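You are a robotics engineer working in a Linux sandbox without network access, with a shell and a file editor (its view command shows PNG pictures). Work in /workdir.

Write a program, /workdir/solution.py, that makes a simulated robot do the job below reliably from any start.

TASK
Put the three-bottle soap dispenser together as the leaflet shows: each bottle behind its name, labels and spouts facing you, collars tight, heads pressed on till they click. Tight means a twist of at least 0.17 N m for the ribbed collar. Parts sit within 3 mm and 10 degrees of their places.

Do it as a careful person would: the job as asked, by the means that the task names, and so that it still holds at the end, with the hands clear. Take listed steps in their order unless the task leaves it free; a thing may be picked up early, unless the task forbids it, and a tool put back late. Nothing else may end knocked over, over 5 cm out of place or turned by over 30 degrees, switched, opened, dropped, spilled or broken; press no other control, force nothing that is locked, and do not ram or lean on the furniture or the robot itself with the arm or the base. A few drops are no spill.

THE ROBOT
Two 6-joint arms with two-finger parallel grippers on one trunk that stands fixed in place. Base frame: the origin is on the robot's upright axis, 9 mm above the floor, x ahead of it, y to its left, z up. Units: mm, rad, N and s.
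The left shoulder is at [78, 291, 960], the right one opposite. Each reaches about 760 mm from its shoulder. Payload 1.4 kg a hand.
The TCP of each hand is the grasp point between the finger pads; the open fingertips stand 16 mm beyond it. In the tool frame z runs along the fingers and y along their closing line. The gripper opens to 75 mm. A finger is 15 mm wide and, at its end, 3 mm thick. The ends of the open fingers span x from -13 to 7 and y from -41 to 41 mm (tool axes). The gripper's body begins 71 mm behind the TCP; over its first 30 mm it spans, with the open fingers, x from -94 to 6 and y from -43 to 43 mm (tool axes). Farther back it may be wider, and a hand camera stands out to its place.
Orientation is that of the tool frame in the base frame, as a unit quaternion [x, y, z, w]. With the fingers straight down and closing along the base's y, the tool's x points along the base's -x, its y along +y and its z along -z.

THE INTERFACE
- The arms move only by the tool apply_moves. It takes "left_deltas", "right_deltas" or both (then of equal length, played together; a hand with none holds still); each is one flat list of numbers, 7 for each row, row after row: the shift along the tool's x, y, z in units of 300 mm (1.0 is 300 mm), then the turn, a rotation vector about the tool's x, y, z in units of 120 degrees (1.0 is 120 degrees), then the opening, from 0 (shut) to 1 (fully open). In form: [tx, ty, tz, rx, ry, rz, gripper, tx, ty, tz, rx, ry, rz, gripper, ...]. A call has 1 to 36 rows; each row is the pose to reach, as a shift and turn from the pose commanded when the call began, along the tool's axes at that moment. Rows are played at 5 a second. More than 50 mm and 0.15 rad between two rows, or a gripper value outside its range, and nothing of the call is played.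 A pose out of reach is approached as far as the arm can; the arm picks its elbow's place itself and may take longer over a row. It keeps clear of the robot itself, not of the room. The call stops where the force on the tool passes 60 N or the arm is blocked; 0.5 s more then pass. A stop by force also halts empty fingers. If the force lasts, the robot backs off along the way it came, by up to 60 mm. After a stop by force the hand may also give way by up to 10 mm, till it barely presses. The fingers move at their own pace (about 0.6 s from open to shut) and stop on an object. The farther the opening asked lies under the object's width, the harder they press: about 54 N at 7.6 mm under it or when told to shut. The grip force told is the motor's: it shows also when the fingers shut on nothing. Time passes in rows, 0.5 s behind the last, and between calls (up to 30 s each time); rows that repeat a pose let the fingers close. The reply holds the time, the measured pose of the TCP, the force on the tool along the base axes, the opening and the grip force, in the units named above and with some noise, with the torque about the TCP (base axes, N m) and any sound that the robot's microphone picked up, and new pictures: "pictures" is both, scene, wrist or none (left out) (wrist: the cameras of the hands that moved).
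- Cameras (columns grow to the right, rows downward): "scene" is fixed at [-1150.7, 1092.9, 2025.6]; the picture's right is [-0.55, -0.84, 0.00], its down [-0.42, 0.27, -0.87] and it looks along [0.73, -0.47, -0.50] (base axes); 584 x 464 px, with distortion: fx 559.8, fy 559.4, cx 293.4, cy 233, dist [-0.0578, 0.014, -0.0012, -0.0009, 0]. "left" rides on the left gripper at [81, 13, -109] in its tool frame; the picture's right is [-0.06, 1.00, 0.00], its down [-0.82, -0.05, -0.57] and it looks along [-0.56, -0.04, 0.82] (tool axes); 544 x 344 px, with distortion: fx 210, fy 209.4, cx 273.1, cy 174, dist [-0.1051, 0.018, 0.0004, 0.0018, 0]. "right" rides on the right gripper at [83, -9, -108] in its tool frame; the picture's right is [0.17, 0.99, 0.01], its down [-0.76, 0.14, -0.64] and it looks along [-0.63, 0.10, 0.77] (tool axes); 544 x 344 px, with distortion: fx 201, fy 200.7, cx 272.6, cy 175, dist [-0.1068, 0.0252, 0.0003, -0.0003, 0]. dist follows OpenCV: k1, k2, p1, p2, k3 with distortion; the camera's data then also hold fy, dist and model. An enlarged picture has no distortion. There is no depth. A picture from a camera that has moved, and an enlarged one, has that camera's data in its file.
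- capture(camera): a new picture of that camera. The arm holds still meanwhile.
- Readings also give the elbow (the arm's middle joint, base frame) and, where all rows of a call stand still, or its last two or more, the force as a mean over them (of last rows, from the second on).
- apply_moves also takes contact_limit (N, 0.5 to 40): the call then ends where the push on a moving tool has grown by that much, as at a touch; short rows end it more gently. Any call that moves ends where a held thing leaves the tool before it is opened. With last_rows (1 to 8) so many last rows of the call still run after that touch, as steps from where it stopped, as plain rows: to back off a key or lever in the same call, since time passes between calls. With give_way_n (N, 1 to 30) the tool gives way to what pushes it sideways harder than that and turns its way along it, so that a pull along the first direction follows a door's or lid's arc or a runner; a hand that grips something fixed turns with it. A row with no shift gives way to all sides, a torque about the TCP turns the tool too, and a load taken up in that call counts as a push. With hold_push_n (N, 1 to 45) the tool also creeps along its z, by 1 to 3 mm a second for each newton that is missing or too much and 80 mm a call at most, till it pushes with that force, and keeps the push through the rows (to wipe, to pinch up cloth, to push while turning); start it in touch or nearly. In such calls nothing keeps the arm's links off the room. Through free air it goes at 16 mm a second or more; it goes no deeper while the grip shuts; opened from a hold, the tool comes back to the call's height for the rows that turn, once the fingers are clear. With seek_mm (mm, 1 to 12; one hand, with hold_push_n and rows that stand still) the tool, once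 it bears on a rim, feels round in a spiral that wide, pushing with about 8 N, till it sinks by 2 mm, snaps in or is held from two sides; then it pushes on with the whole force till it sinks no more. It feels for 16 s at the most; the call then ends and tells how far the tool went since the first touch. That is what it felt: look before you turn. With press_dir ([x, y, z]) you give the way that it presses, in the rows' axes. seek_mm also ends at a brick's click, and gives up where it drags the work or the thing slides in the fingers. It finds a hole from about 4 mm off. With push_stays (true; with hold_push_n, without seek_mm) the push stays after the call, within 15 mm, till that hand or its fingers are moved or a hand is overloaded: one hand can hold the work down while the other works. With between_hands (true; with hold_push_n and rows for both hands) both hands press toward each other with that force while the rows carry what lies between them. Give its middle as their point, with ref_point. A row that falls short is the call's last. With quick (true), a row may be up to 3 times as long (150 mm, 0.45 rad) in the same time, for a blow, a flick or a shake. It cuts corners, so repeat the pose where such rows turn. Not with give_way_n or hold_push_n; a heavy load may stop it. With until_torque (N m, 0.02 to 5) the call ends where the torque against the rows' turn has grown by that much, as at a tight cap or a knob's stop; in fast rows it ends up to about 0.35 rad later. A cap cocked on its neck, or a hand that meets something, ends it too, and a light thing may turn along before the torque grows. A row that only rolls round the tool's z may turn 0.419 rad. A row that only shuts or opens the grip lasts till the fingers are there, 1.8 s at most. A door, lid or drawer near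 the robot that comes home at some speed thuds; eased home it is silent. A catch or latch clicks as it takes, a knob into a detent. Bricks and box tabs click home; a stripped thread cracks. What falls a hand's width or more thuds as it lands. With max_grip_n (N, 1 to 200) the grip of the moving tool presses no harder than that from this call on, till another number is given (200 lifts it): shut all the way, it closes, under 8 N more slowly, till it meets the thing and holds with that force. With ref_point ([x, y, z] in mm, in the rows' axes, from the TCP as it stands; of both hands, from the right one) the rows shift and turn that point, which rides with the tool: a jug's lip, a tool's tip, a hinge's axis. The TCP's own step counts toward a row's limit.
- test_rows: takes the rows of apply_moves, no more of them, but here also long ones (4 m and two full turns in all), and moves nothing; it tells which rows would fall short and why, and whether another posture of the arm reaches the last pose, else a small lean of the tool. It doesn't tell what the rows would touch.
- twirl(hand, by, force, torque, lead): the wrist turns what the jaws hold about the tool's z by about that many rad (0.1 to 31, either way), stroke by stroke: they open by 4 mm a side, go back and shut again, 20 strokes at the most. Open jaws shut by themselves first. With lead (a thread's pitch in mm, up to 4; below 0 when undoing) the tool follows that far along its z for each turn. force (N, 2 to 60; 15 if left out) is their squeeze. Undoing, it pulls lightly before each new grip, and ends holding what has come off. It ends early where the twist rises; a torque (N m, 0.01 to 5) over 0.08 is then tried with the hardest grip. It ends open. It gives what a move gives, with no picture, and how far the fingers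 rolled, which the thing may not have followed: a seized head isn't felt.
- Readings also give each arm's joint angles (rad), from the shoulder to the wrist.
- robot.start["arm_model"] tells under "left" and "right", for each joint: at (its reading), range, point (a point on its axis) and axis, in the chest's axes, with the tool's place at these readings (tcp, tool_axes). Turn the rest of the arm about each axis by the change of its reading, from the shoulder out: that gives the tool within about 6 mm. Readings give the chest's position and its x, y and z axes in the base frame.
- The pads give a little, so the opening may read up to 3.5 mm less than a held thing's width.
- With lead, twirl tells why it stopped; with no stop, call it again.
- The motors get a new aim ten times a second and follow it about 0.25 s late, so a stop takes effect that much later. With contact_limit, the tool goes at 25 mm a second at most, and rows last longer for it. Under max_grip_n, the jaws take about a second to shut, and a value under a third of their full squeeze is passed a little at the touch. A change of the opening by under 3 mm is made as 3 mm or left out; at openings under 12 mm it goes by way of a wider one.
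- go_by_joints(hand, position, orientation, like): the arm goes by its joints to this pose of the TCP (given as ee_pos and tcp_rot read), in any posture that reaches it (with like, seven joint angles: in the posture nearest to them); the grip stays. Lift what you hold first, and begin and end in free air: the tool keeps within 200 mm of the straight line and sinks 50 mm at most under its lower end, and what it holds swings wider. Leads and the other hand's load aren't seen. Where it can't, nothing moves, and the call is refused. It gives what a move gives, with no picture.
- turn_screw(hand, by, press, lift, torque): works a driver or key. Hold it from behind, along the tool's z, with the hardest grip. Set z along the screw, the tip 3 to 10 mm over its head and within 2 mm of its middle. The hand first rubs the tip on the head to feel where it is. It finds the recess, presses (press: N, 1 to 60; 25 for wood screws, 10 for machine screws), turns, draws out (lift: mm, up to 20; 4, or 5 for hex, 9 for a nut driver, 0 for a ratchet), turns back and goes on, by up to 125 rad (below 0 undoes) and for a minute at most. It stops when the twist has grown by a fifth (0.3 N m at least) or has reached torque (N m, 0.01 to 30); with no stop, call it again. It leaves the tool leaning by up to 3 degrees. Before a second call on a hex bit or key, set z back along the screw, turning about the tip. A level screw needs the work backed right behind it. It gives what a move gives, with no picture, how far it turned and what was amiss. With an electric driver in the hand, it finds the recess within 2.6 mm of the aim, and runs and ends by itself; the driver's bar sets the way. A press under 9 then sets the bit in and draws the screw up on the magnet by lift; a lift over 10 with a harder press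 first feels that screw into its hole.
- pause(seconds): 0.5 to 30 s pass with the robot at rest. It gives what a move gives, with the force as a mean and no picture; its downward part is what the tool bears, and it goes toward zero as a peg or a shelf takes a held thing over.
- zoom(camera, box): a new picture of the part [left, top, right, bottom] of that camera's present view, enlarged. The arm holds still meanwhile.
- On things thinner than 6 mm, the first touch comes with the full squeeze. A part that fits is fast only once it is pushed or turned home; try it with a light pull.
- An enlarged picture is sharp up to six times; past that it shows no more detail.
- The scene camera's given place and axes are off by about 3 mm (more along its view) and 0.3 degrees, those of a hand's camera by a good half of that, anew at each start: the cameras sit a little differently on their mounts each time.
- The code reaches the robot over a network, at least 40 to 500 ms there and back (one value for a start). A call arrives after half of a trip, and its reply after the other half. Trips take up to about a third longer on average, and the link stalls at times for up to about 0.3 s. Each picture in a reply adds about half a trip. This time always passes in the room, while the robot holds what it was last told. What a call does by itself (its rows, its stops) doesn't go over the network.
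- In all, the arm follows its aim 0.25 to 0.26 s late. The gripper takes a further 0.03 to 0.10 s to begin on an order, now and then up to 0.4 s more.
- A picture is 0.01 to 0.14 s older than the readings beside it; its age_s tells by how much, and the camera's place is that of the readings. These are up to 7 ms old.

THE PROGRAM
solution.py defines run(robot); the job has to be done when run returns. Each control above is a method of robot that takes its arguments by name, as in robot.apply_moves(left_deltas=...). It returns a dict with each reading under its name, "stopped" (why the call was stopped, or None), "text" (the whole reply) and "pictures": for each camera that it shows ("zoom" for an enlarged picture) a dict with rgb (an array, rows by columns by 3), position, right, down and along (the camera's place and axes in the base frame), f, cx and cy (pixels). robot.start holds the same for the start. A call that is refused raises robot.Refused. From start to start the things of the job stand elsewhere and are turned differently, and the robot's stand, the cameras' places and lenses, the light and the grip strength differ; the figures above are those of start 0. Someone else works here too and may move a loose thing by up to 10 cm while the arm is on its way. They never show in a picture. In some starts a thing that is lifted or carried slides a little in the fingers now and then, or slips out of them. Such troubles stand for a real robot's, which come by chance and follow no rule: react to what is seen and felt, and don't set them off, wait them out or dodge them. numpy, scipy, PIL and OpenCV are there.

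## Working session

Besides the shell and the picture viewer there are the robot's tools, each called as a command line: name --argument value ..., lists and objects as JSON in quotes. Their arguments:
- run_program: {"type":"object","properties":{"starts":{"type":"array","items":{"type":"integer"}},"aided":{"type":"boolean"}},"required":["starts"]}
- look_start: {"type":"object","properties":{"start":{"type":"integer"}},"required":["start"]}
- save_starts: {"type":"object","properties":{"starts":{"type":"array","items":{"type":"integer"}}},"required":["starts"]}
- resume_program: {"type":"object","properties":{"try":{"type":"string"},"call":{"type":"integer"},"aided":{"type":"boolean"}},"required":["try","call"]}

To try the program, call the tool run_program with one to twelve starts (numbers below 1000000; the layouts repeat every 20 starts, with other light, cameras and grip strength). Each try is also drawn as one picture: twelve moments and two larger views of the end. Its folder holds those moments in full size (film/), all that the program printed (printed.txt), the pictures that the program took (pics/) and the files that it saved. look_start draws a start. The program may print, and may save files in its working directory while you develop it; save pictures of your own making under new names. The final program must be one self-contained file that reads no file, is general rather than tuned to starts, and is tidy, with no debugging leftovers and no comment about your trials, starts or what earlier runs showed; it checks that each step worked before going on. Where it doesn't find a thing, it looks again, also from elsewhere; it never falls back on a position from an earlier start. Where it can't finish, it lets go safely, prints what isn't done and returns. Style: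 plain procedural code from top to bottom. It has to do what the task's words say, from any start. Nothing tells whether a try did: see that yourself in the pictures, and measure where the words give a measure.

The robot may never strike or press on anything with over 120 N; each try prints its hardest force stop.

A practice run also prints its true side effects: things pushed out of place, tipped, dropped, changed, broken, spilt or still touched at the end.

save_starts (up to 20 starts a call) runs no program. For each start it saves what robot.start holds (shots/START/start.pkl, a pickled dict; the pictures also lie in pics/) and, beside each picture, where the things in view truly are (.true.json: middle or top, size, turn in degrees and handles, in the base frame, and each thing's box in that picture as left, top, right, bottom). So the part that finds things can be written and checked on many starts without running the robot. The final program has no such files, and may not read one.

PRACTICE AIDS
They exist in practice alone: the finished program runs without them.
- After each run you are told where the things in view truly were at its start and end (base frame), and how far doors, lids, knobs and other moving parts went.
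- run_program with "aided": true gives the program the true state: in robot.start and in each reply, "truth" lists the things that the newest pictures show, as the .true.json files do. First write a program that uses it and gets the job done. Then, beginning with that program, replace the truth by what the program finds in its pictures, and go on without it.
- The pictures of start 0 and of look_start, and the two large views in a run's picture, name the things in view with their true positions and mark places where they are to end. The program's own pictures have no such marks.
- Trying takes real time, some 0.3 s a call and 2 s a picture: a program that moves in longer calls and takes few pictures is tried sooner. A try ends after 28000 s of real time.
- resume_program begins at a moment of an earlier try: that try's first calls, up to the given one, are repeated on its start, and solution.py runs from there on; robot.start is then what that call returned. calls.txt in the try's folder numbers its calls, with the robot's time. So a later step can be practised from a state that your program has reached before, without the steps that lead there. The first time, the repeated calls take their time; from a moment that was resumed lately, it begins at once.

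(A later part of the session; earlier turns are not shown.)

```bash
cd /workdir && cat dev/track.py
```

```text
# What is known so far: the robot, each arm's readings, the calibration and the loose things.
STATE = {}
ARMS = {}
THINGS = []

# The calibration is one Kalman filter: the kit's place, turn and scale, then for each arm
# six joint offsets, three sags under weight and six joint plays that change as the arm moves.
BLOCK = {"left": 5, "right": 20}
OFFSET_SIGMA = [0.015, 0.018, 0.018, 0.05, 0.03, 0.035]
SAG, SAG_SIGMA = [0.0012, 0.0012, 0.005], [0.0005, 0.001, 0.004]
PLAY_SIGMA = np.array([0.003, 0.002, 0.002, 0.005, 0.005, 0.006])
EYE = np.eye(4)


def reset(robot):
    STATE.clear()
    THINGS.clear()
    STATE.update(robot=robot, clicks=0, dice=np.random.default_rng(0))
    STATE["theta"] = np.r_[0, 0, 0, 0, 1.0, ([0] * 6 + SAG + [0] * 6) * 2]
    STATE["spread"] = np.diag(np.r_[3, 3, 3, 0.003, 0.003, (OFFSET_SIGMA + SAG_SIGMA + list(PLAY_SIGMA)) * 2] ** 2)
    ARMS.update(left={}, right={})
    take_readings(robot.start)
    for arm in ARMS.values():
        arm.update(aim=arm["q"], doubt=1.0, opening=1.0)


def to_kit(T, theta=None):
    theta = STATE["theta"] if theta is None else theta
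    R = rot(2, -theta[3])
    return pose(R @ T[:3, :3], R @ (T[:3, 3] - theta[:3]) / theta[4])


def to_base(T):
    theta, T = STATE["theta"], T.copy()
    T[..., :3, 3] *= theta[4]
    return pose(rot(2, theta[3]), theta[:3]) @ T


def scale():
    return STATE["theta"][4]


def joint_error(hand, q, theta=None):
    """How far the joints truly stand from their readings."""
    part = (STATE["theta"] if theta is None else theta)[BLOCK[hand]:]
    pitch = q[..., 1:4].sum(-1)
    wrist = (0.97 + 0.52 * np.cos(q[..., 4])) * np.sin(pitch)
    elbow = wrist + 5.1 * np.sin(q[..., 1] + q[..., 2] - BEND)
    weight = np.stack([0 * pitch, elbow + 8.5 * np.sin(q[..., 1]), elbow, wrist, 0.52 * np.sin(q[..., 4]) * np.cos(pitch), 0 * pitch], -1)
    return part[:6] + part[[6, 6, 7, 8, 8, 8]] * weight + part[9:15]


def true_pose(hand, q=None, theta=None):
    q = ARMS[hand]["q"] if q is None else q
    return fk(hand, q + joint_error(hand, q, theta))


def hand_pose(hand, q=None, theta=None, mount=EYE):
    """Where the tool, or a thing mounted on it, truly is in the kit's frame."""
    return to_kit(true_pose(hand, q, theta) @ mount, theta)


def joints_for(hand, T):
    """The joint readings at which the tool truly stands at a pose of the kit's frame."""
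    q = ik(hand, to_base(T))
    return q - joint_error(hand, q - joint_error(hand, q))


def take_readings(reply):
    for hand, arm in ARMS.items():
        q, T = read_joints(reply, hand), read_pose(reply, hand)
        model, weight = fk(hand, q), np.array([6.0] * 3 + [1000.0] * 3)
        A = jacobian(hand, q) * weight[:, None]
        miss = between(model, T) * weight
        q = q + np.linalg.solve(A.T @ A + np.eye(6) / 0.0007 ** 2, A.T @ miss)
        moved = np.abs(q - arm.get("q", q))
        keep = np.ones(len(STATE["theta"]))
        play = BLOCK[hand] + 9 + np.arange(6)
        keep[play] = np.exp(-moved.sum() / 0.8 - np.minimum(moved / 0.05, 0.15))
        STATE["theta"] *= np.where(moved.sum() > 0.1, keep, 1)
        STATE["spread"] *= np.outer(keep, keep)
        STATE["spread"][play, play] += (1 - keep[play] ** 2) * PLAY_SIGMA ** 2
        arm.update(q=q, read=T, width=reply[hand + "_gripper_width"], force=np.array(reply[hand + "_ft_force"]))


def hand_hulls(width):
    """Corners of convex pieces of the gripper, in the tool's frame."""
    tip = [(5, 0, 15.5), (-6.5, 0, 15.5), (5.5, 2.8, 15.3), (-6.5, 2.8, 15.3)]
    knee = [(5.5, 0, -11), (-26.5, 0, -11), (5.5, 7.3, -11), (-26.5, 7.3, -11)]
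    root = [(5.5, 0, -72), (-88, 0, -66), (5.5, 32, -69), (-88, 25, -72)]
    reach = max(50.0, width / 2 + 30)
    hulls = [np.array([(x, y, z) for x in (-94, 7) for y in (-reach, reach) for z in (-69, -125)], float)]
    for side in (-1, 1):
        hulls += [(np.array(piece, float) + [0, width / 2, 0]) * [1, side, 1] for piece in (tip + knee, knee + root)]
    return hulls


def make_view(picture, camera=None, T=None):
    """A picture made ready for measuring: its tones, the grippers' mask and the camera's pose T in the kit's frame."""
    view = dict(picture, camera=camera, T=T, mask=np.zeros(picture["rgb"].shape[:2], np.uint8))
    view["tone"] = cv2.GaussianBlur(16 * np.sqrt(picture["rgb"].astype(np.float32) + 10), (0, 0), 0.6)
    if camera in ARMS:
        for hand, arm in ARMS.items():
            tool = EYE if hand == camera else inv(true_pose(camera)) @ true_pose(hand)
            for corners in hand_hulls(arm["width"]):
                points = apply(inv(ARMS[camera]["mount"]) @ tool, ((corners[:, None] + corners) / 2).reshape(-1, 3))
                if hand == camera or points[:, 2].min() > 20:
                    cv2.fillConvexPoly(view["mask"], cv2.convexHull(to_pixels(view, points).round().astype(np.int32)), 1)
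        margin = 2 * int(2.5 + view["f"] / 250) + 1
        view["mask"] = cv2.dilate(view["mask"], np.ones((margin, margin), np.uint8))
    return view


def calibrate_mount(hand, pictures):
    """Finds the camera's true place on the hand from the outlines of the fingers."""
    arm = ARMS[hand]
    given = inv(fk(hand, arm["q"])) @ camera_pose(pictures[0])
    lines = [((4, 0, 15.25), (-4, 0, 15.3), (0, -1, 0)), ((-8.35, 0, 13), (-27.85, 0, -13), (0, -1, 0)), ((5.5, 2.9, 14), (5.5, 7.15, -10), (0, 1, 0)),
             ((5.5, 9.3, -16), (5.5, 21.4, -45), (0, 1, 0)), ((5.5, 0.5, 15.05), (5.5, 2.2, 15.05), (1, 0, 1))]
    gap = np.array([0, arm["width"] / 2, 0])
    shapes = [stroke((a + gap) * flip, (b + gap) * flip, out * flip) for a, b, out in lines for flip in np.array([(1, -1, 1), (1, 1, 1)])]
    views = [make_view(picture) for picture in pictures]
    jobs = [{"view": view, "shapes": shapes, "poses": lambda x: (shifted(given, x), EYE), "cue": -view["tone"].mean(2)} for view in views]
    x, _, found = fit(jobs, [2] * 3 + [0.003] * 3, [12, 6, 3, 2])
    arm["mount"] = shifted(given, x) if share(found) > 0.4 else given


def share(found):
    return found[:, 0].sum() / max(found[:, 1].sum(), 1)


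def standing(skip=None):
    """Shapes and poses of all that stands on the table."""
    loose = [(SHAPES[thing["kind"]], thing["T"]) for thing in THINGS if thing is not skip and not thing.get("hand")]
    return [(MAT, EYE), (HOLDER, EYE), (RACK, EYE)] + loose


def held_by(hand):
    return [thing for thing in THINGS if thing.get("hand") == hand]


def in_hands(skip=None):
    return [(SHAPES[thing["kind"]], hand_pose(thing["hand"]) @ thing["grip"]) for thing in THINGS if thing is not skip and thing.get("hand")]


def mat_cue(view):
    return cv2.GaussianBlur(0.5 * view["tone"][..., 2] - view["tone"][..., 0], (0, 0), 0.8)


def landmark_jobs(views, camera):
    """Jobs for fit that hold the mat and what stands on it against the views; camera(x) is the pose tried."""
    jobs, others = [], standing() + in_hands()
    for view in views:
        for number, (shapes, T) in enumerate(standing()):
            job = {"view": view, "shapes": shapes, "others": others, "slack": 0.25 if number < 3 else 1.5, "poses": lambda x, T=T: (camera(x), T)}
            if shapes is MAT:
                jobs.append(dict(job, cue=mat_cue(view), step=5))
            elif number < 3 or in_sight(view, apply(T, [shape["high"] for shape in shapes])).any():
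                jobs.append(job)
    return jobs


def camera_doubt(hand):
    """Where the hand's camera should be, a root of that pose's covariance, and the filter's gain for it."""
    theta, P, mount = STATE["theta"], STATE["spread"], ARMS[hand]["mount"]
    expected = hand_pose(hand, mount=mount)
    J = np.zeros((6, len(theta)))
    for k in [*range(5), *range(BLOCK[hand], BLOCK[hand] + 15)]:
        J[:, k] = between(expected, hand_pose(hand, theta=theta + 1e-5 * np.eye(len(theta))[k], mount=mount)) / 1e-5
    root = np.linalg.cholesky(J @ P @ J.T + np.diag([0.15] * 3 + [0.0005] * 3) ** 2)
    return expected, root, P @ J.T @ inv(root).T


def doubt_kit(size):
    """Allows for the kit's board having been pushed by about so many millimetres."""
    STATE["spread"][:4, :4] += np.diag([size, size, 0, size / 400]) ** 2


def locate_hand(hand, views):
    """Measures where the hand's camera stands against the kit and takes that into the calibration."""
    expected, L, gain = camera_doubt(hand)
    jobs = landmark_jobs(views, lambda x: shifted(expected, L @ x))
    fixed = [job for job in jobs if job["slack"] < 1 and job["view"] is views[0]]
    unsure = np.linalg.norm(L[3:]) > 0.025
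    x, _, found = fit(fixed, np.ones(6), [8, 4, 2])
    if unsure or share(found) < 0.6:
        wide = np.ones(6) * (1 if unsure else 3)
        for begin in np.random.default_rng(0).normal(size=(14, 6)) * wide * np.linspace(0, 1.3, 14)[:, None]:
            begin = fit(fixed[:1], wide, [30, 15, 8], begin)[0] if unsure else begin
            other, _, count = fit(fixed, wide, [10, 6, 4, 2], begin)
            if share(count) - 0.003 * (other / wide) @ (other / wide) > share(found) - 0.003 * (x / wide) @ (x / wide):
                x, found = other, count
    evidence = (share(found) - 0.4) * found[:, 1].sum()
    if share(found) < 0.5 or evidence < (60 if unsure else 8):
        note('  UNPLACED', hand, found.sum(0), unsure)  #dev
        if unsure or found[:, 1].sum() < 200:
            return False
        before = STATE["spread"].copy()
        doubt_kit(30)
        placed = locate_hand(hand, views)
        if not placed:
            STATE["spread"] = before
        return placed
    if x @ x > 30 and evidence > 60:
        note('  SURPRISE', hand, x, L @ x, found.sum(0))  #dev
        camera = shifted(expected, L @ x)
        doubt_kit(8)
        expected, L, gain = camera_doubt(hand)
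        x = np.linalg.solve(L, between(expected, camera))
    x, information, _ = fit(jobs, np.ones(6), [4, 2], x)
    STATE["theta"] += gain @ x
    STATE["spread"] -= gain @ (np.eye(6) - inv(np.eye(6) + information)) @ gain.T
    for view in views:
        view["T"] = shifted(expected, L @ x)
    return True


def find_kit(view, camera, sigma):
    """Looks for the mat in a view whose camera has about this pose in the base frame, and begins the calibration."""
    cell, height = 6.0, 746.0
    xs, ys = np.arange(-300, 1300, cell), np.arange(-1200, 1200, cell)
    grid = np.stack([*np.meshgrid(xs, ys), np.full((len(ys), len(xs)), height)], -1)
    placed = dict(view, T=camera)
    flat = cv2.GaussianBlur(sample(mat_cue(view), project(placed, grid)), (0, 0), 1.3)
    seen = cv2.erode(in_sight(placed, grid.reshape(-1, 3)).reshape(flat.shape).astype(np.uint8), np.ones((5, 5), np.uint8))
    dy, dx = np.gradient(flat)
    dx, dy = (d * seen / (np.hypot(dx, dy) + 2.0) for d in (dx, dy))
    peaks = []
    for yaw in np.radians(np.arange(-170, -10, 2.0)):
        kernels = np.zeros((2, 171, 171), np.float32)
        corners = np.array([(-1, -1), (1, -1), (1, 1), (-1, 1), (-1, -1)]) * MAT[0]["high"][:2] @ rot(2, yaw)[:2, :2].T * 0.97 / cell
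        for a, b in zip(corners, corners[1:]):
            for kernel, inward in zip(kernels, unit(b - a)[::-1] * [-1, 1]):
                cv2.line(kernel, (a + 85).round().astype(int), (b + 85).round().astype(int), float(inward))
        score = sum(cv2.filter2D(d, -1, kernel, borderType=cv2.BORDER_CONSTANT) for d, kernel in zip((dx, dy), kernels))
        _, top, _, (column, row) = cv2.minMaxLoc(score)
        peaks.append((top / np.hypot(*kernels).sum(), xs[column], ys[row], yaw))
    tries = []
    for _, x, y, yaw in sorted(peaks, reverse=True)[:8]:
        def placing(p, begin=np.array([x, y, height, yaw, 0.97])):
            return to_kit(shifted(camera, p[5:]), begin + p[:5])
        widths = np.array([30, 30, 12, 0.05, 0.03] + [sigma[0]] * 3 + [sigma[1]] * 3)
        jobs = landmark_jobs([view], placing)
        p, information, found = fit(jobs, widths, [4, 2], fit(jobs[:1], widths, [16, 8, 4])[0])
        tries.append((share(found[:1]) + share(found[1:]), [x, y, height, yaw, 0.97] + p[:5], inv(information + np.diag(widths ** -2)), placing(p)))
    quality, kit, covariance, T = max(tries, key=lambda entry: entry[0])
    if quality < 0.9:
        return False
    STATE["theta"][:5] = kit
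    STATE["spread"][:5, :5] += covariance[:5, :5]
    view["T"] = T
    return True
```

```bash
cd /workdir && cat dev/see.py dev/stock.py
```

```text
# For each kind of part: points inside it, its usual colours against the mat's (see tint) with their spreads,
# the step in which it is searched for, and the turn after which it looks the same.
CORE = {
    "bottle": [(x, y, z) for x in (-18, 18) for y in (-18, 18) for z in range(8, 100, 12)],
    "plate": [(x, y, 5) for x in range(-100, 101, 20) for y in (-16, 16)],
    "stem": [(0, 0, z) for z in range(75, 136, 3)],
    "collar": [(12 * np.cos(a), 12 * np.sin(a), 16) for a in np.arange(12) * np.pi / 6],
    "head": [(7 * np.cos(a), 7 * np.sin(a), z) for a in np.arange(6) * np.pi / 3 for z in (4, 16)],
}
TINTS = {
    "bottle": [((-0.2, -0.1, -0.22), (0.4, 0.07, 0.1)), ((0.4, 0.13, -0.05), (0.3, 0.06, 0.08)), ((-0.4, 0.45, -0.45), (0.4, 0.1, 0.22))],
    "plate": [((0.35, -0.12, 0.2), (0.25, 0.07, 0.06))],
    "stem": [((0.2, 0.14, -0.05), (0.45, 0.07, 0.09))],
    "collar": [((0.55, 0.08, 0.05), (0.25, 0.05, 0.05))],
    "head": [((-0.6, 0.12, 0), (0.4, 0.06, 0.07))],
}
SEARCH_STEP = {"bottle": 5.0, "plate": 6.0, "stem": 3.0, "collar": 3.0, "head": 3.5}
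TURN_ALIKE = {"bottle": np.pi / 2, "plate": np.pi, "stem": 0.0, "collar": 0.0, "head": 2 * np.pi}


def zoom(camera, view, pixels):
    """An enlarged picture of the part of a view that holds these pixels."""
    size = np.array(view["rgb"].shape[1::-1], float)
    pixels = np.clip(pixels, 0, size)
    half = size * np.clip((np.ptp(pixels, axis=0) / size).max() + 0.06, 1 / 6, 0.7) / 2
    middle = np.clip((pixels.min(0) + pixels.max(0)) / 2, half, size - half)
    return call("zoom", camera=camera, box=[int(value) for value in (*(middle - half), *(middle + half))])["pictures"]["zoom"]


def enlarge(view, points):
    return make_view(zoom(view["camera"], view, project(view, points)), view["camera"], view["T"])


def look(hand, *places):
    """A wide view from a hand and an enlarged one of each set of points, with the camera's pose measured."""
    arm = ARMS[hand]
    views = [make_view(call("capture", camera=hand)["pictures"][hand], hand, hand_pose(hand, mount=arm["mount"]))]
    views += [enlarge(views[0], points) for points in places]
    arm["placed"] = locate_hand(hand, views)
    return views


def where(thing):
    return hand_pose(thing["hand"]) @ thing["grip"] if thing.get("hand") else thing["T"]


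def of_kind(kind):
    return [thing for thing in THINGS if thing["kind"] == kind]


def centre(kind, T):
    return apply(T, np.mean(CORE[kind], 0))


def extent(kind, *poses):
    return np.vstack([part_balls(kind, T)[:, :3] for T in poses])


def part_jobs(thing, views, poses):
    others = standing(thing) + in_hands(thing)
    return [{"view": view, "shapes": SHAPES[thing["kind"]], "others": others, "slack": 0.15, "poses": lambda x, view=view: (view["T"], poses(x))}
            for view in views]


def nudged(T, frame, x):
    """A pose shifted and turned along the axes of a frame."""
    return frame @ shifted(EYE, x) @ inv(frame) @ T


def colour(view, points, others):
    """The logarithm of the usual colour at those of the points that are in sight, or None."""
    seen = in_sight(view, points, others)
    return np.log(np.median(sample(view["rgb"], project(view, points[seen])), 0) + 5.0) if seen.sum() > 3 else None


def tint(view, thing, T):
    """A part's colour against the mat's: brightness, red over green, and blue over green."""
    mat = colour(view, np.array([(x, y, 0.0) for x in range(-420, 421, 20) for y in range(-150, 151, 20)]), standing())
    own = colour(view, apply(T, CORE[thing["kind"]]), standing(thing))
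    if mat is None or own is None:
        return None
    red, green, blue = own - mat
    return np.array([green, red - green, blue - green])


def strangeness(view, thing, T):
    """How far a part's colour is from any that its kind has, in standard deviations."""
    seen = tint(view, thing, T)
    return 2.0 if seen is None else min(np.linalg.norm((seen - mean) / sigma) for mean, sigma in TINTS[thing["kind"]])


def edge_maps(view, reach):
    """For eight directions, how much each pixel is near an edge that faces that way and no other."""
    dx, dy = (cv2.Sobel(view["tone"], -1, k, 1 - k) / 8 for k in (1, 0))
    slopes = np.array([np.linalg.norm(np.cos(a) * dx + np.sin(a) * dy, axis=2) for a in np.arange(8, dtype=np.float32) * np.pi / 8])
    slopes = np.maximum(slopes - 1.5 * np.roll(slopes, 4, 0), 0) ** 2
    size = 2 * max(int(round(reach)), 1) + 1
    maps = np.array([cv2.blur(cv2.dilate(slope / (slope + 6.0), np.ones((size, size), np.uint8)), (3, 3)) for slope in slopes])
    return maps - 0.5 * np.roll(maps, 4, 0)


def search(view, thing, rest, middle, reach):
    """The poses at which a view shows most of a part's edges. It lies as in rest, but shifted and turned."""
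    kind, others, step = thing["kind"], standing(thing) + in_hands(thing), SEARCH_STEP[thing["kind"]]
    radius = np.linalg.norm(extent(kind, rest)[:, :2], axis=1).max()
    period = TURN_ALIKE[kind] if rest[2, 2] == 1 else 2 * np.pi
    yaws = spread(0, period, 2.2 * step / radius)
    offsets = np.array([(x, y, 0) for x in spread(-45, 45, step) for y in spread(-45, 45, step)])
    maps = edge_maps(view, 0.5 * step * view["f"] / np.linalg.norm(view["T"][:3, 3] - [*middle, 0]))
    limit = np.array(view["mask"].shape[::-1]) - 1
    peaks = []
    for x in spread(middle[0] - reach[0], middle[0] + reach[0], 80):
        for y in spread(middle[1] - reach[1], middle[1] + reach[1], 80):
            places = offsets + [x, y, 0]
            places = places[in_sight(view, places + centre(kind, rest) * [0, 0, 1], others if kind != "stem" else ())]
            for yaw in yaws if len(places) else ():
                T = pose(rot(2, yaw), (x, y, 0)) @ rest
                eye = apply(inv(T), view["T"][:3, 3])
                edges = [np.concatenate(column) for column in zip(*[shape_edges(shape, eye, 2.5 * step) for shape in SHAPES[kind]])]
                edges = [column[~hidden([(SHAPES[kind], EYE)], eye, edges[0])] for column in edges]
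                across = edge_pixels(view, inv(view["T"]) @ T, edges)[1]
                facings = np.round(np.arctan2(across[:, 1], across[:, 0]) * 8 / np.pi).astype(int) % 8
                pixels = project(view, places[:, None] + apply(T, edges[0]) - [x, y, 0]).round().astype(int)
                column, row = np.moveaxis(np.clip(pixels, 0, limit), -1, 0)
                scores = np.where((pixels >= 0).all(-1) & (pixels <= limit).all(-1) & (view["mask"][row, column] == 0), maps[facings, row, column], 0.2).mean(1)
                peaks += [(scores[k], pose(rot(2, yaw), places[k]) @ rest) for k in strongest(scores, places, 25, 3)]
    if not peaks:
        return []
    scores, poses = map(np.array, zip(*peaks))
    return [poses[k] for k in strongest(scores, poses[:, :3, 3], 2.5 * step, 12) if scores[k] > 0.2]


def strongest(scores, places, apart, count):
    """The numbers of the best scores whose places lie so far apart."""
    chosen = []
    while len(chosen) < count and scores.max() > -np.inf:
        chosen.append(scores.argmax())
        scores = np.where(np.linalg.norm(places - places[chosen[-1]], axis=1) < apart, -np.inf, scores)
    return chosen


def fit_part(jobs, sigma, starts):
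    """Like fit, from the best of some starts, and on the wide views first, as they reach farther."""
    wide = [job for job in jobs if job["view"].get("dist") is not None]
    camera, T = wide[0]["poses"](np.zeros(len(sigma)))
    pixels = max(sigma[:3]) * wide[0]["view"]["f"] / np.linalg.norm(camera[:3, 3] - T[:3, 3])
    fits = [fit(wide, sigma, [reach for reach in (16, 8, 4) if reach < 2.5 * pixels] + [3, 2], np.r_[x, np.zeros(len(sigma) - 6)]) for x in starts]
    if len(wide) < len(jobs):
        fits = [fit(jobs, sigma, [8, 4, 2], x) for x, _, _ in fits]
    return max(fits, key=lambda entry: share(entry[2]) - 0.002 * np.sum((entry[0] / sigma) ** 2))


def spout_turn(views, T):
    """The turn about its axis that lays a head's spout best on the edges of the views."""
    yaws = np.arange(-0.7, 0.71, 0.025)
    scores = -np.abs(yaws)
    for view in views:
        reach = int(0.5 * view["f"] / np.linalg.norm(view["T"][:3, 3] - T[:3, 3])) + 1
        for k, yaw in enumerate(yaws):
            turned = T @ pose(rot(2, yaw))
            edges = model_edges(view, SHAPES["head"][2:], turned, [(SHAPES["head"][:2], T)], 1.5)
            strength = find_steps(view["tone"], *edge_pixels(view, inv(view["T"]) @ turned, edges), reach)[1][:, 0]
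            scores[k] += np.sum(strength ** 2 / (strength ** 2 + 9.0) - 0.5)
    return yaws[scores.argmax()]


def match(thing, views, T, doubt, free=False):
    """Fits a part near a pose to the views, with its height and tilt if free. Gives its pose and how well it fits, from 0 to 1."""
    kind = thing["kind"]
    leaning = kind == "stem" and propped(T)
    sway = 0.1 if leaning else 0.04 if free or (kind == "stem" and upright(T)) else 0.002
    sigma = [doubt, doubt, 4 if free or leaning else 0.7, sway, sway, 1e-4 if upright(T) and not TURN_ALIKE[kind] else doubt / 25]

    def refine(T):
        frame = pose(p=centre(kind, T))
        x, _, found = fit_part(part_jobs(thing, views, lambda x: nudged(T, frame, x)), sigma, [np.zeros(6)])
        return nudged(T, frame, x), found[:, 0].sum() / (found[:, 1].sum() + 6.0)

    T, quality = refine(T)
    if kind == "head" and views[1:]:
        T, quality = max((T, quality), refine(T @ pose(rot(2, spout_turn(views, T)))), key=lambda entry: entry[1])
    return T, quality - 0.08 * max(strangeness(views[0], thing, T) - 2, 0)


def shown(view, thing, T):
    """How much of a part at this pose a view would show."""
    return in_sight(view, apply(T, CORE[thing["kind"]]), standing(thing) + in_hands(thing)).mean()


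def lettering(view, T):
    """Whether a bottle at this pose shows a row of letters where its name should be: 3 if so, -1 if not, 0 if not in sight."""
    grid = apply(T, [[(x, -25, z) for x in range(-10, 11)] for z in np.arange(64, 80.1, 0.5)])
    pixels = project(view, grid)
    detail = np.linalg.svd([(pixels[0, -1] - pixels[0, 0]) / 20, (pixels[-1, 0] - pixels[0, 0]) / 16])[1].min()
    slant = unit(grid[0, 0] - view["T"][:3, 3]) @ T[:3, 1]
    if detail < 0.45 or slant < 0.25 or not in_sight(view, grid[::4, ::4].reshape(-1, 3), standing() + in_hands()).all():
        return 0
    grey = cv2.GaussianBlur(np.log(sample(view["rgb"], pixels).mean(2) + 8), (0, 0), 1)
    above, below = grey[7:-7] - grey[14:], grey[7:-7] - grey[:-14]
    return 3 if max(np.median(np.minimum(sign * above, sign * below), 1).max() for sign in (-1, 1)) > 0.07 else -1


def read_labels(views):
    """Gathers what the views tell of each bottle's four faces, and turns its frame so that the label is in front."""
    turns = [pose(rot(2, k * np.pi / 2)) for k in range(4)]
    for thing in of_kind("bottle"):
        signs = thing.get("signs", 0) + np.array([sum(lettering(view, where(thing) @ turn) for view in views) for turn in turns])
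        thing["signs"] = np.roll(signs, -signs.argmax())
        thing.update({key: thing[key] @ turns[signs.argmax()] for key in ("T", "grip") if key in thing})


def pad_frame(thing):
    """A frame between the pads that hold a part: y along the closing line and x level."""
    tool = hand_pose(thing["hand"])
    y = tool[:3, 1]
    x = unit(np.cross(y, [0, 0, 1]))
    return pose(np.array([x, y, np.cross(x, y)]).T, apply(tool, PAD / scale()))


def measure_grip(thing, points):
    """Measures with both cameras how a part sits in the hand and where the hand is. Gives the views."""
    hand = thing["hand"]
    own, far = look(hand, points), look(other(hand), points)
    if not any(arm["placed"] for arm in ARMS.values()):
        raise Failed("the holder isn't seen where it was")
    far = far if ARMS[other(hand)]["placed"] else []
    camera, L, gain = camera_doubt(hand)
    for view in own:
        view["T"] = camera
    if thing["kind"] == "head":
        T, quality = match(thing, own, where(thing), 2, free=True)
        thing["grip"] = thing["grip"] @ pose(rot(2, between(where(thing), T)[5] * (quality > 0.55)))
    T, frame = where(thing), pad_frame(thing)
    jobs = part_jobs(thing, own, lambda x: nudged(T, frame, x))
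    jobs += part_jobs(thing, far, lambda x: shifted(camera, L @ x[6:]) @ inv(camera) @ nudged(T, frame, x))
    sigma = np.array([2.5, 1, 2.5, 0.02, 0.06, 0.05] + [1] * 6)
    slides = [(ahead, 0, -down, 0, swing, 0) for ahead, down, swing in ((0, 6, 0), (0, 3, 0.15), (0, 3, -0.15), (0, 12, 0), (5, 0, 0), (-5, 0, 0))]
    x, information, found = fit_part(jobs, sigma, [np.zeros(6)])
    if share(found[:2]) < 0.7:
        x, information, found = fit_part(jobs, sigma, [x[:6]] + slides)
    note('  grip', x[:6] * [1, 1, 1, 57, 57, 57], 'cam', x[6:], found.tolist(), ARMS[hand]["placed"], round(ARMS[hand]["width"] / scale(), 1))  #dev
    if share(found[:2]) < 0.35:
        raise Failed(f"the {thing['kind']} isn't seen in the hand")
    STATE["theta"] += gain @ x[6:]
    STATE["spread"] -= gain @ (np.eye(6) - inv(information + np.diag(sigma ** -2))[6:, 6:]) @ gain.T
    thing["grip"] = thing["grip"] @ inv(T) @ nudged(T, frame, x)
    for view in own:
        view["T"] = hand_pose(hand, mount=ARMS[hand]["mount"])
    tell(thing)  #dev
    return own + far


# The parts in the leaflet's order, and the ways in which each may be found lying.
COUNTS = {"bottle": 3, "plate": 1, "stem": 3, "collar": 3, "head": 3}
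RESTS = {
    "bottle": [EYE, pose(rot(0, np.pi / 2), (0, 55, 25))],
    "plate": [pose(p=(0, 0, 12)), EYE],
    "stem": [pose(rot(0, tilt), (0, 0, z)) @ pose(p=(0, 0, -105)) for tilt, z in ((0, 110), (0.1, 109), (0.26, 102), (1.49, 10.9))],
    "collar": [EYE],
    "head": [EYE],
}


def begin():
    """Calibrates the hands' cameras and finds the kit."""
    pictures = STATE["robot"].start["pictures"]
    for hand, arm in ARMS.items():
        view = make_view(pictures[hand])
        tips = to_pixels(view, apply(inv(camera_pose(view)) @ arm["read"], [(-5, -40, 0), (-5, 40, 0)]))
        calibrate_mount(hand, [pictures[hand]] + [zoom(hand, view, tip + [(-70, -45), (70, 45)]) for tip in tips])
    if find_kit(make_view(pictures["scene"]), camera_pose(pictures["scene"]), (4, 0.006)):
        return
    for swing in (0.0, 0.6):
        for hand, arm in ARMS.items():
            play(hand, [np.array([-swing * SIDE[hand], 0, 1.4, 1.3, 0, 0])])
            scene, picture = (call("capture", camera=camera)["pictures"][camera] for camera in ("scene", hand))
            if find_kit(make_view(scene), camera_pose(scene), (4, 0.006)) or find_kit(make_view(picture, hand), true_pose(hand) @ arm["mount"], (8, 0.07)):
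                return
    raise Failed("the kit isn't found")


def inspect(point, penalty):
    """A wide view of a point from the nearer hand, from a direction for which the penalty is low. None if the view can't be placed."""
    hand = "left" if to_base(pose(p=point))[1, 3] > 60 * np.sign(point[0]) else "right"
    if np.linalg.norm((hand_pose(other(hand))[:3, 3] - point)[:2]) < 330:
        park(other(hand))
    travel(hand, viewpoint(hand, point, (300, 350, 400), penalty=penalty), opening=80)
    view = look(hand)[0]
    note('inspect', hand, point, view["T"][:3, 3], ARMS[hand]["placed"])  #dev
    return view if ARMS[hand]["placed"] else None


def missing():
    return [kind for kind, count in COUNTS.items() if len(of_kind(kind)) < count]


def lose(thing):
    STATE["lost"] = where(thing)[:2, 3]
    THINGS[:] = [known for known in THINGS if known is not thing]
    note('LOST', thing["kind"], STATE["lost"])  #dev


def possible(kind, T):
    """Whether a part can be at a pose: not inside another thing, and a stem upright only if it leans on something or hangs straight."""
    inside = np.vstack([CORE[kind], 0.7 * extent(kind, EYE) + 0.3 * centre(kind, EYE)])
    inside = np.c_[inside, np.zeros(len(inside))]
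    if kind == "stem" and upright(T):
        steady = gaps(T, inside[inside[:, 2] > 45], standing()[1:]).min() < 15 if propped(T) else T[2, 2] > np.cos(0.04)
        if not steady:
            return False
    return gaps(T, inside, [entry for entry in obstacles() if entry[0] is not RACK or kind != "stem"]).min() > 0


def discover(view, kind, rests, middle):
    """Adds the parts of a kind that a view shows round a place and that an enlarged picture bears out."""
    probe = {"kind": kind}
    poses = [T for rest in rests for T in search(view, probe, rest, middle, (200, 200))] + RACK_HOLES * (kind == "stem")
    guesses = [match(probe, [view], T, 4) for T in poses]
    guesses = [(T, quality) for T, quality in guesses if quality > 0.35 and possible(kind, T)]
    for T, quality in sorted(guesses, key=lambda guess: -guess[1])[:8]:
        if kind in missing() and possible(kind, T) and shown(view, probe, T) > (0.35 if kind == "stem" else 0.7):
            views = [view, enlarge(view, extent(kind, T))]
            T, close = match(probe, views, T, 2)
            note('  candidate', kind, p6(T), 'quality %.2f %.2f' % (quality, close), tint(views[0], probe, T))  #dev
            if close > (0.62 if kind in ("bottle", "plate") else 0.5):
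                THINGS.append({"kind": kind, "T": T, "tint": tint(view, probe, T)})
                read_labels(views[1:])
                tell(THINGS[-1])  #dev


def take_stock(lost=None):
    """Looks where it has looked least, and first where a missing part was lost or has its fellows, till no part is missing."""
    grid = np.array([(x, y, z) for x in range(-510, 511, 30) for y in range(-240, 181, 30) for z in (10.0, 120.0)])
    need = np.where((np.abs(grid[:, :2]) < MAT[0]["high"][:2]).all(1) & (np.abs(grid[:, 0]) > 140), 1.0, 0.1)
    if lost is not None:
        need = 0.03 + np.exp(-np.sum((grid[:, :2] - lost) ** 2, 1) / 130 ** 2)
    near = np.exp(-np.sum((grid[:, None, :2] - grid[:, :2]) ** 2, -1) / 110 ** 2)
    for number in range(14):
        if not missing():
            return
        fellows = [thing["T"][:2, 3] for thing in THINGS if thing["kind"] in missing() and "seat" not in thing]
        hope = 1 + sum(2 * np.exp(-np.sum((grid[:, :2] - place) ** 2, 1) / 150 ** 2) for place in fellows)
        best, side = (near @ (need * hope)).argmax(), STATE["dice"].normal(0, 0.15 * number, 2)
        spot = grid[best, :2]
        view = inspect(np.array([*spot, 40.0]), lambda eyes: unit(eyes) @ [*side, -3])
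        need *= 1 - 0.5 * near[best]
        if view:
            for kind in missing():
                discover(view, kind, RESTS[kind][:1 if number < (7 if lost is None else 1) else None], spot)
            need[in_sight(view, grid, standing()) & (np.abs(grid[:, :2] - spot) < 180).all(1)] *= 0.15


def check_stock(view):
    """Forgets the loose parts that a view doesn't show where they were."""
    for thing in [thing for thing in THINGS if "seat" not in thing and not thing.get("hand")]:
        T = thing["T"]
        if np.linalg.norm(view["T"][:3, 3] - T[:3, 3]) < 400 and shown(view, thing, T) > 0.9 and match(thing, [view], T, 3)[1] < 0.4:
            if match(thing, [view, enlarge(view, extent(thing["kind"], T))], T, 7)[1] < 0.4:
                lose(thing)
                raise Failed(f"a {thing['kind']} has been moved")


def find_label(thing):
    """Looks at a bottle from other sides till it is clear which face bears the label."""
    for attempt in range(5):
        unseen = np.flatnonzero(thing["signs"] == thing["signs"][0])
        if len(unseen) == 1:
            return
        normals = np.array([thing["T"][:3, :3] @ rot(2, k * np.pi / 2 + 0.3 * attempt * (-1) ** attempt) @ [0, -1, 0] for k in unseen])
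        view = inspect(apply(thing["T"], (0, 0, 70)), lambda eyes: -8 * np.clip(unit(eyes) @ normals.T, 0, 0.5).sum(1) - 2 * unit(eyes)[:, 2])
        if view:
            views = [view, enlarge(view, extent("bottle", thing["T"]))]
            find_again(thing, views, 4)
            read_labels(views)
            note('  signs', thing["signs"]); tell(thing)  #dev


def find_again(thing, views, doubt):
    T, quality = match(thing, views, thing["T"], doubt)
    note('  again', thing["kind"], between(thing["T"], T) * [1, 1, 1, 57, 57, 57], 'quality %.2f' % quality)  #dev
    if quality < 0.42:
        lose(thing)
        raise Failed(f"the {thing['kind']} isn't where it was")
    thing["T"] = T


def read_tags():
    """How red each seat's name tag is. A tag has the colour of the bottle that bears its name."""
    tags = [np.array([(x + dx, -30, z) for dx in range(-25, 26, 2) for z in range(26, 37, 2)], float) for x in SEATS]
    for x in (0, -80, 80):
        view = inspect(np.array([x, -30.0, 30]), lambda eyes: 6 * np.maximum(unit(eyes)[:, 1], -0.6))
        if view:
            close = enlarge(view, np.vstack(tags))
            colours = [colour(close, points, standing()) for points in tags]
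            if all(seen is not None for seen in colours):
                redness = np.array([red - green for red, green, _ in colours])
                note('tags', redness, np.array(colours)[:, 1], [thing["tint"] for thing in of_kind("bottle")])  #dev
                if np.diff(np.sort(redness)).min() > 0.08:
                    return redness
    raise Failed("the name tags can't be told apart")
```

```bash
cd /workdir && (python3 -m black --version; python3 -m yapf --version; python3 -m autopep8 --version; python3 -m pyflakes --version) 2>&1 | cut -c1-80; grep -c "^def " solution.py; python3 - <<'E'
import ast
t=ast.parse(open('/workdir/solution.py').read())
print([f.name for f in t.body if isinstance(f,ast.FunctionDef) and not ast.get_docstring(f)])
E
grep -n "force\"\]\|\"read\"\]\|\"lean\"\]" solution.py | cut -c1-140
```

```text
154
['rot', 'expm', 'logm', 'pose', 'inv', 'apply', 'raised', 'upright', 'fk', 'read_joints', 'read_pose', 'camera_pose', 'box', 'rod', 'hole', 'stroke', 'unit', 'spread', 'hidden', 'sample', 'project', 'in_sight', 'reset', 'to_kit', 'to_base', 'scale', 'true_pose', 'take_readings', 'share', 'held_by', 'in_hands', 'mat_cue', 'obstacles', 'call', 'arm_joints', 'arm_shapes', 'other', 'parked', 'park', 'enlarge', 'where', 'of_kind', 'centre', 'extent', 'part_jobs', 'missing', 'lose', 'find_again', 'at_height', 'home_in', 'hover', 'insert', 'run']
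441:        arm.update(q=q, read=T, width=reply[hand + "_gripper_width"], force=np.array(reply[hand + "_ft_force"]))
709:    return np.where(np.isfinite(costs) | [thing["kind"] == "plate" and not way["mounts"] and abs(way["lean"]) < 0.85 for way in ways], 0
721:    return costs + [(way["lean"] - BEST_LEAN[thing["kind"]]) ** 2 for way in ways]
1217:        tips = to_pixels(view, apply(inv(camera_pose(view)) @ arm["read"], [(-5, -40, 0), (-5, 40, 0)]))
```

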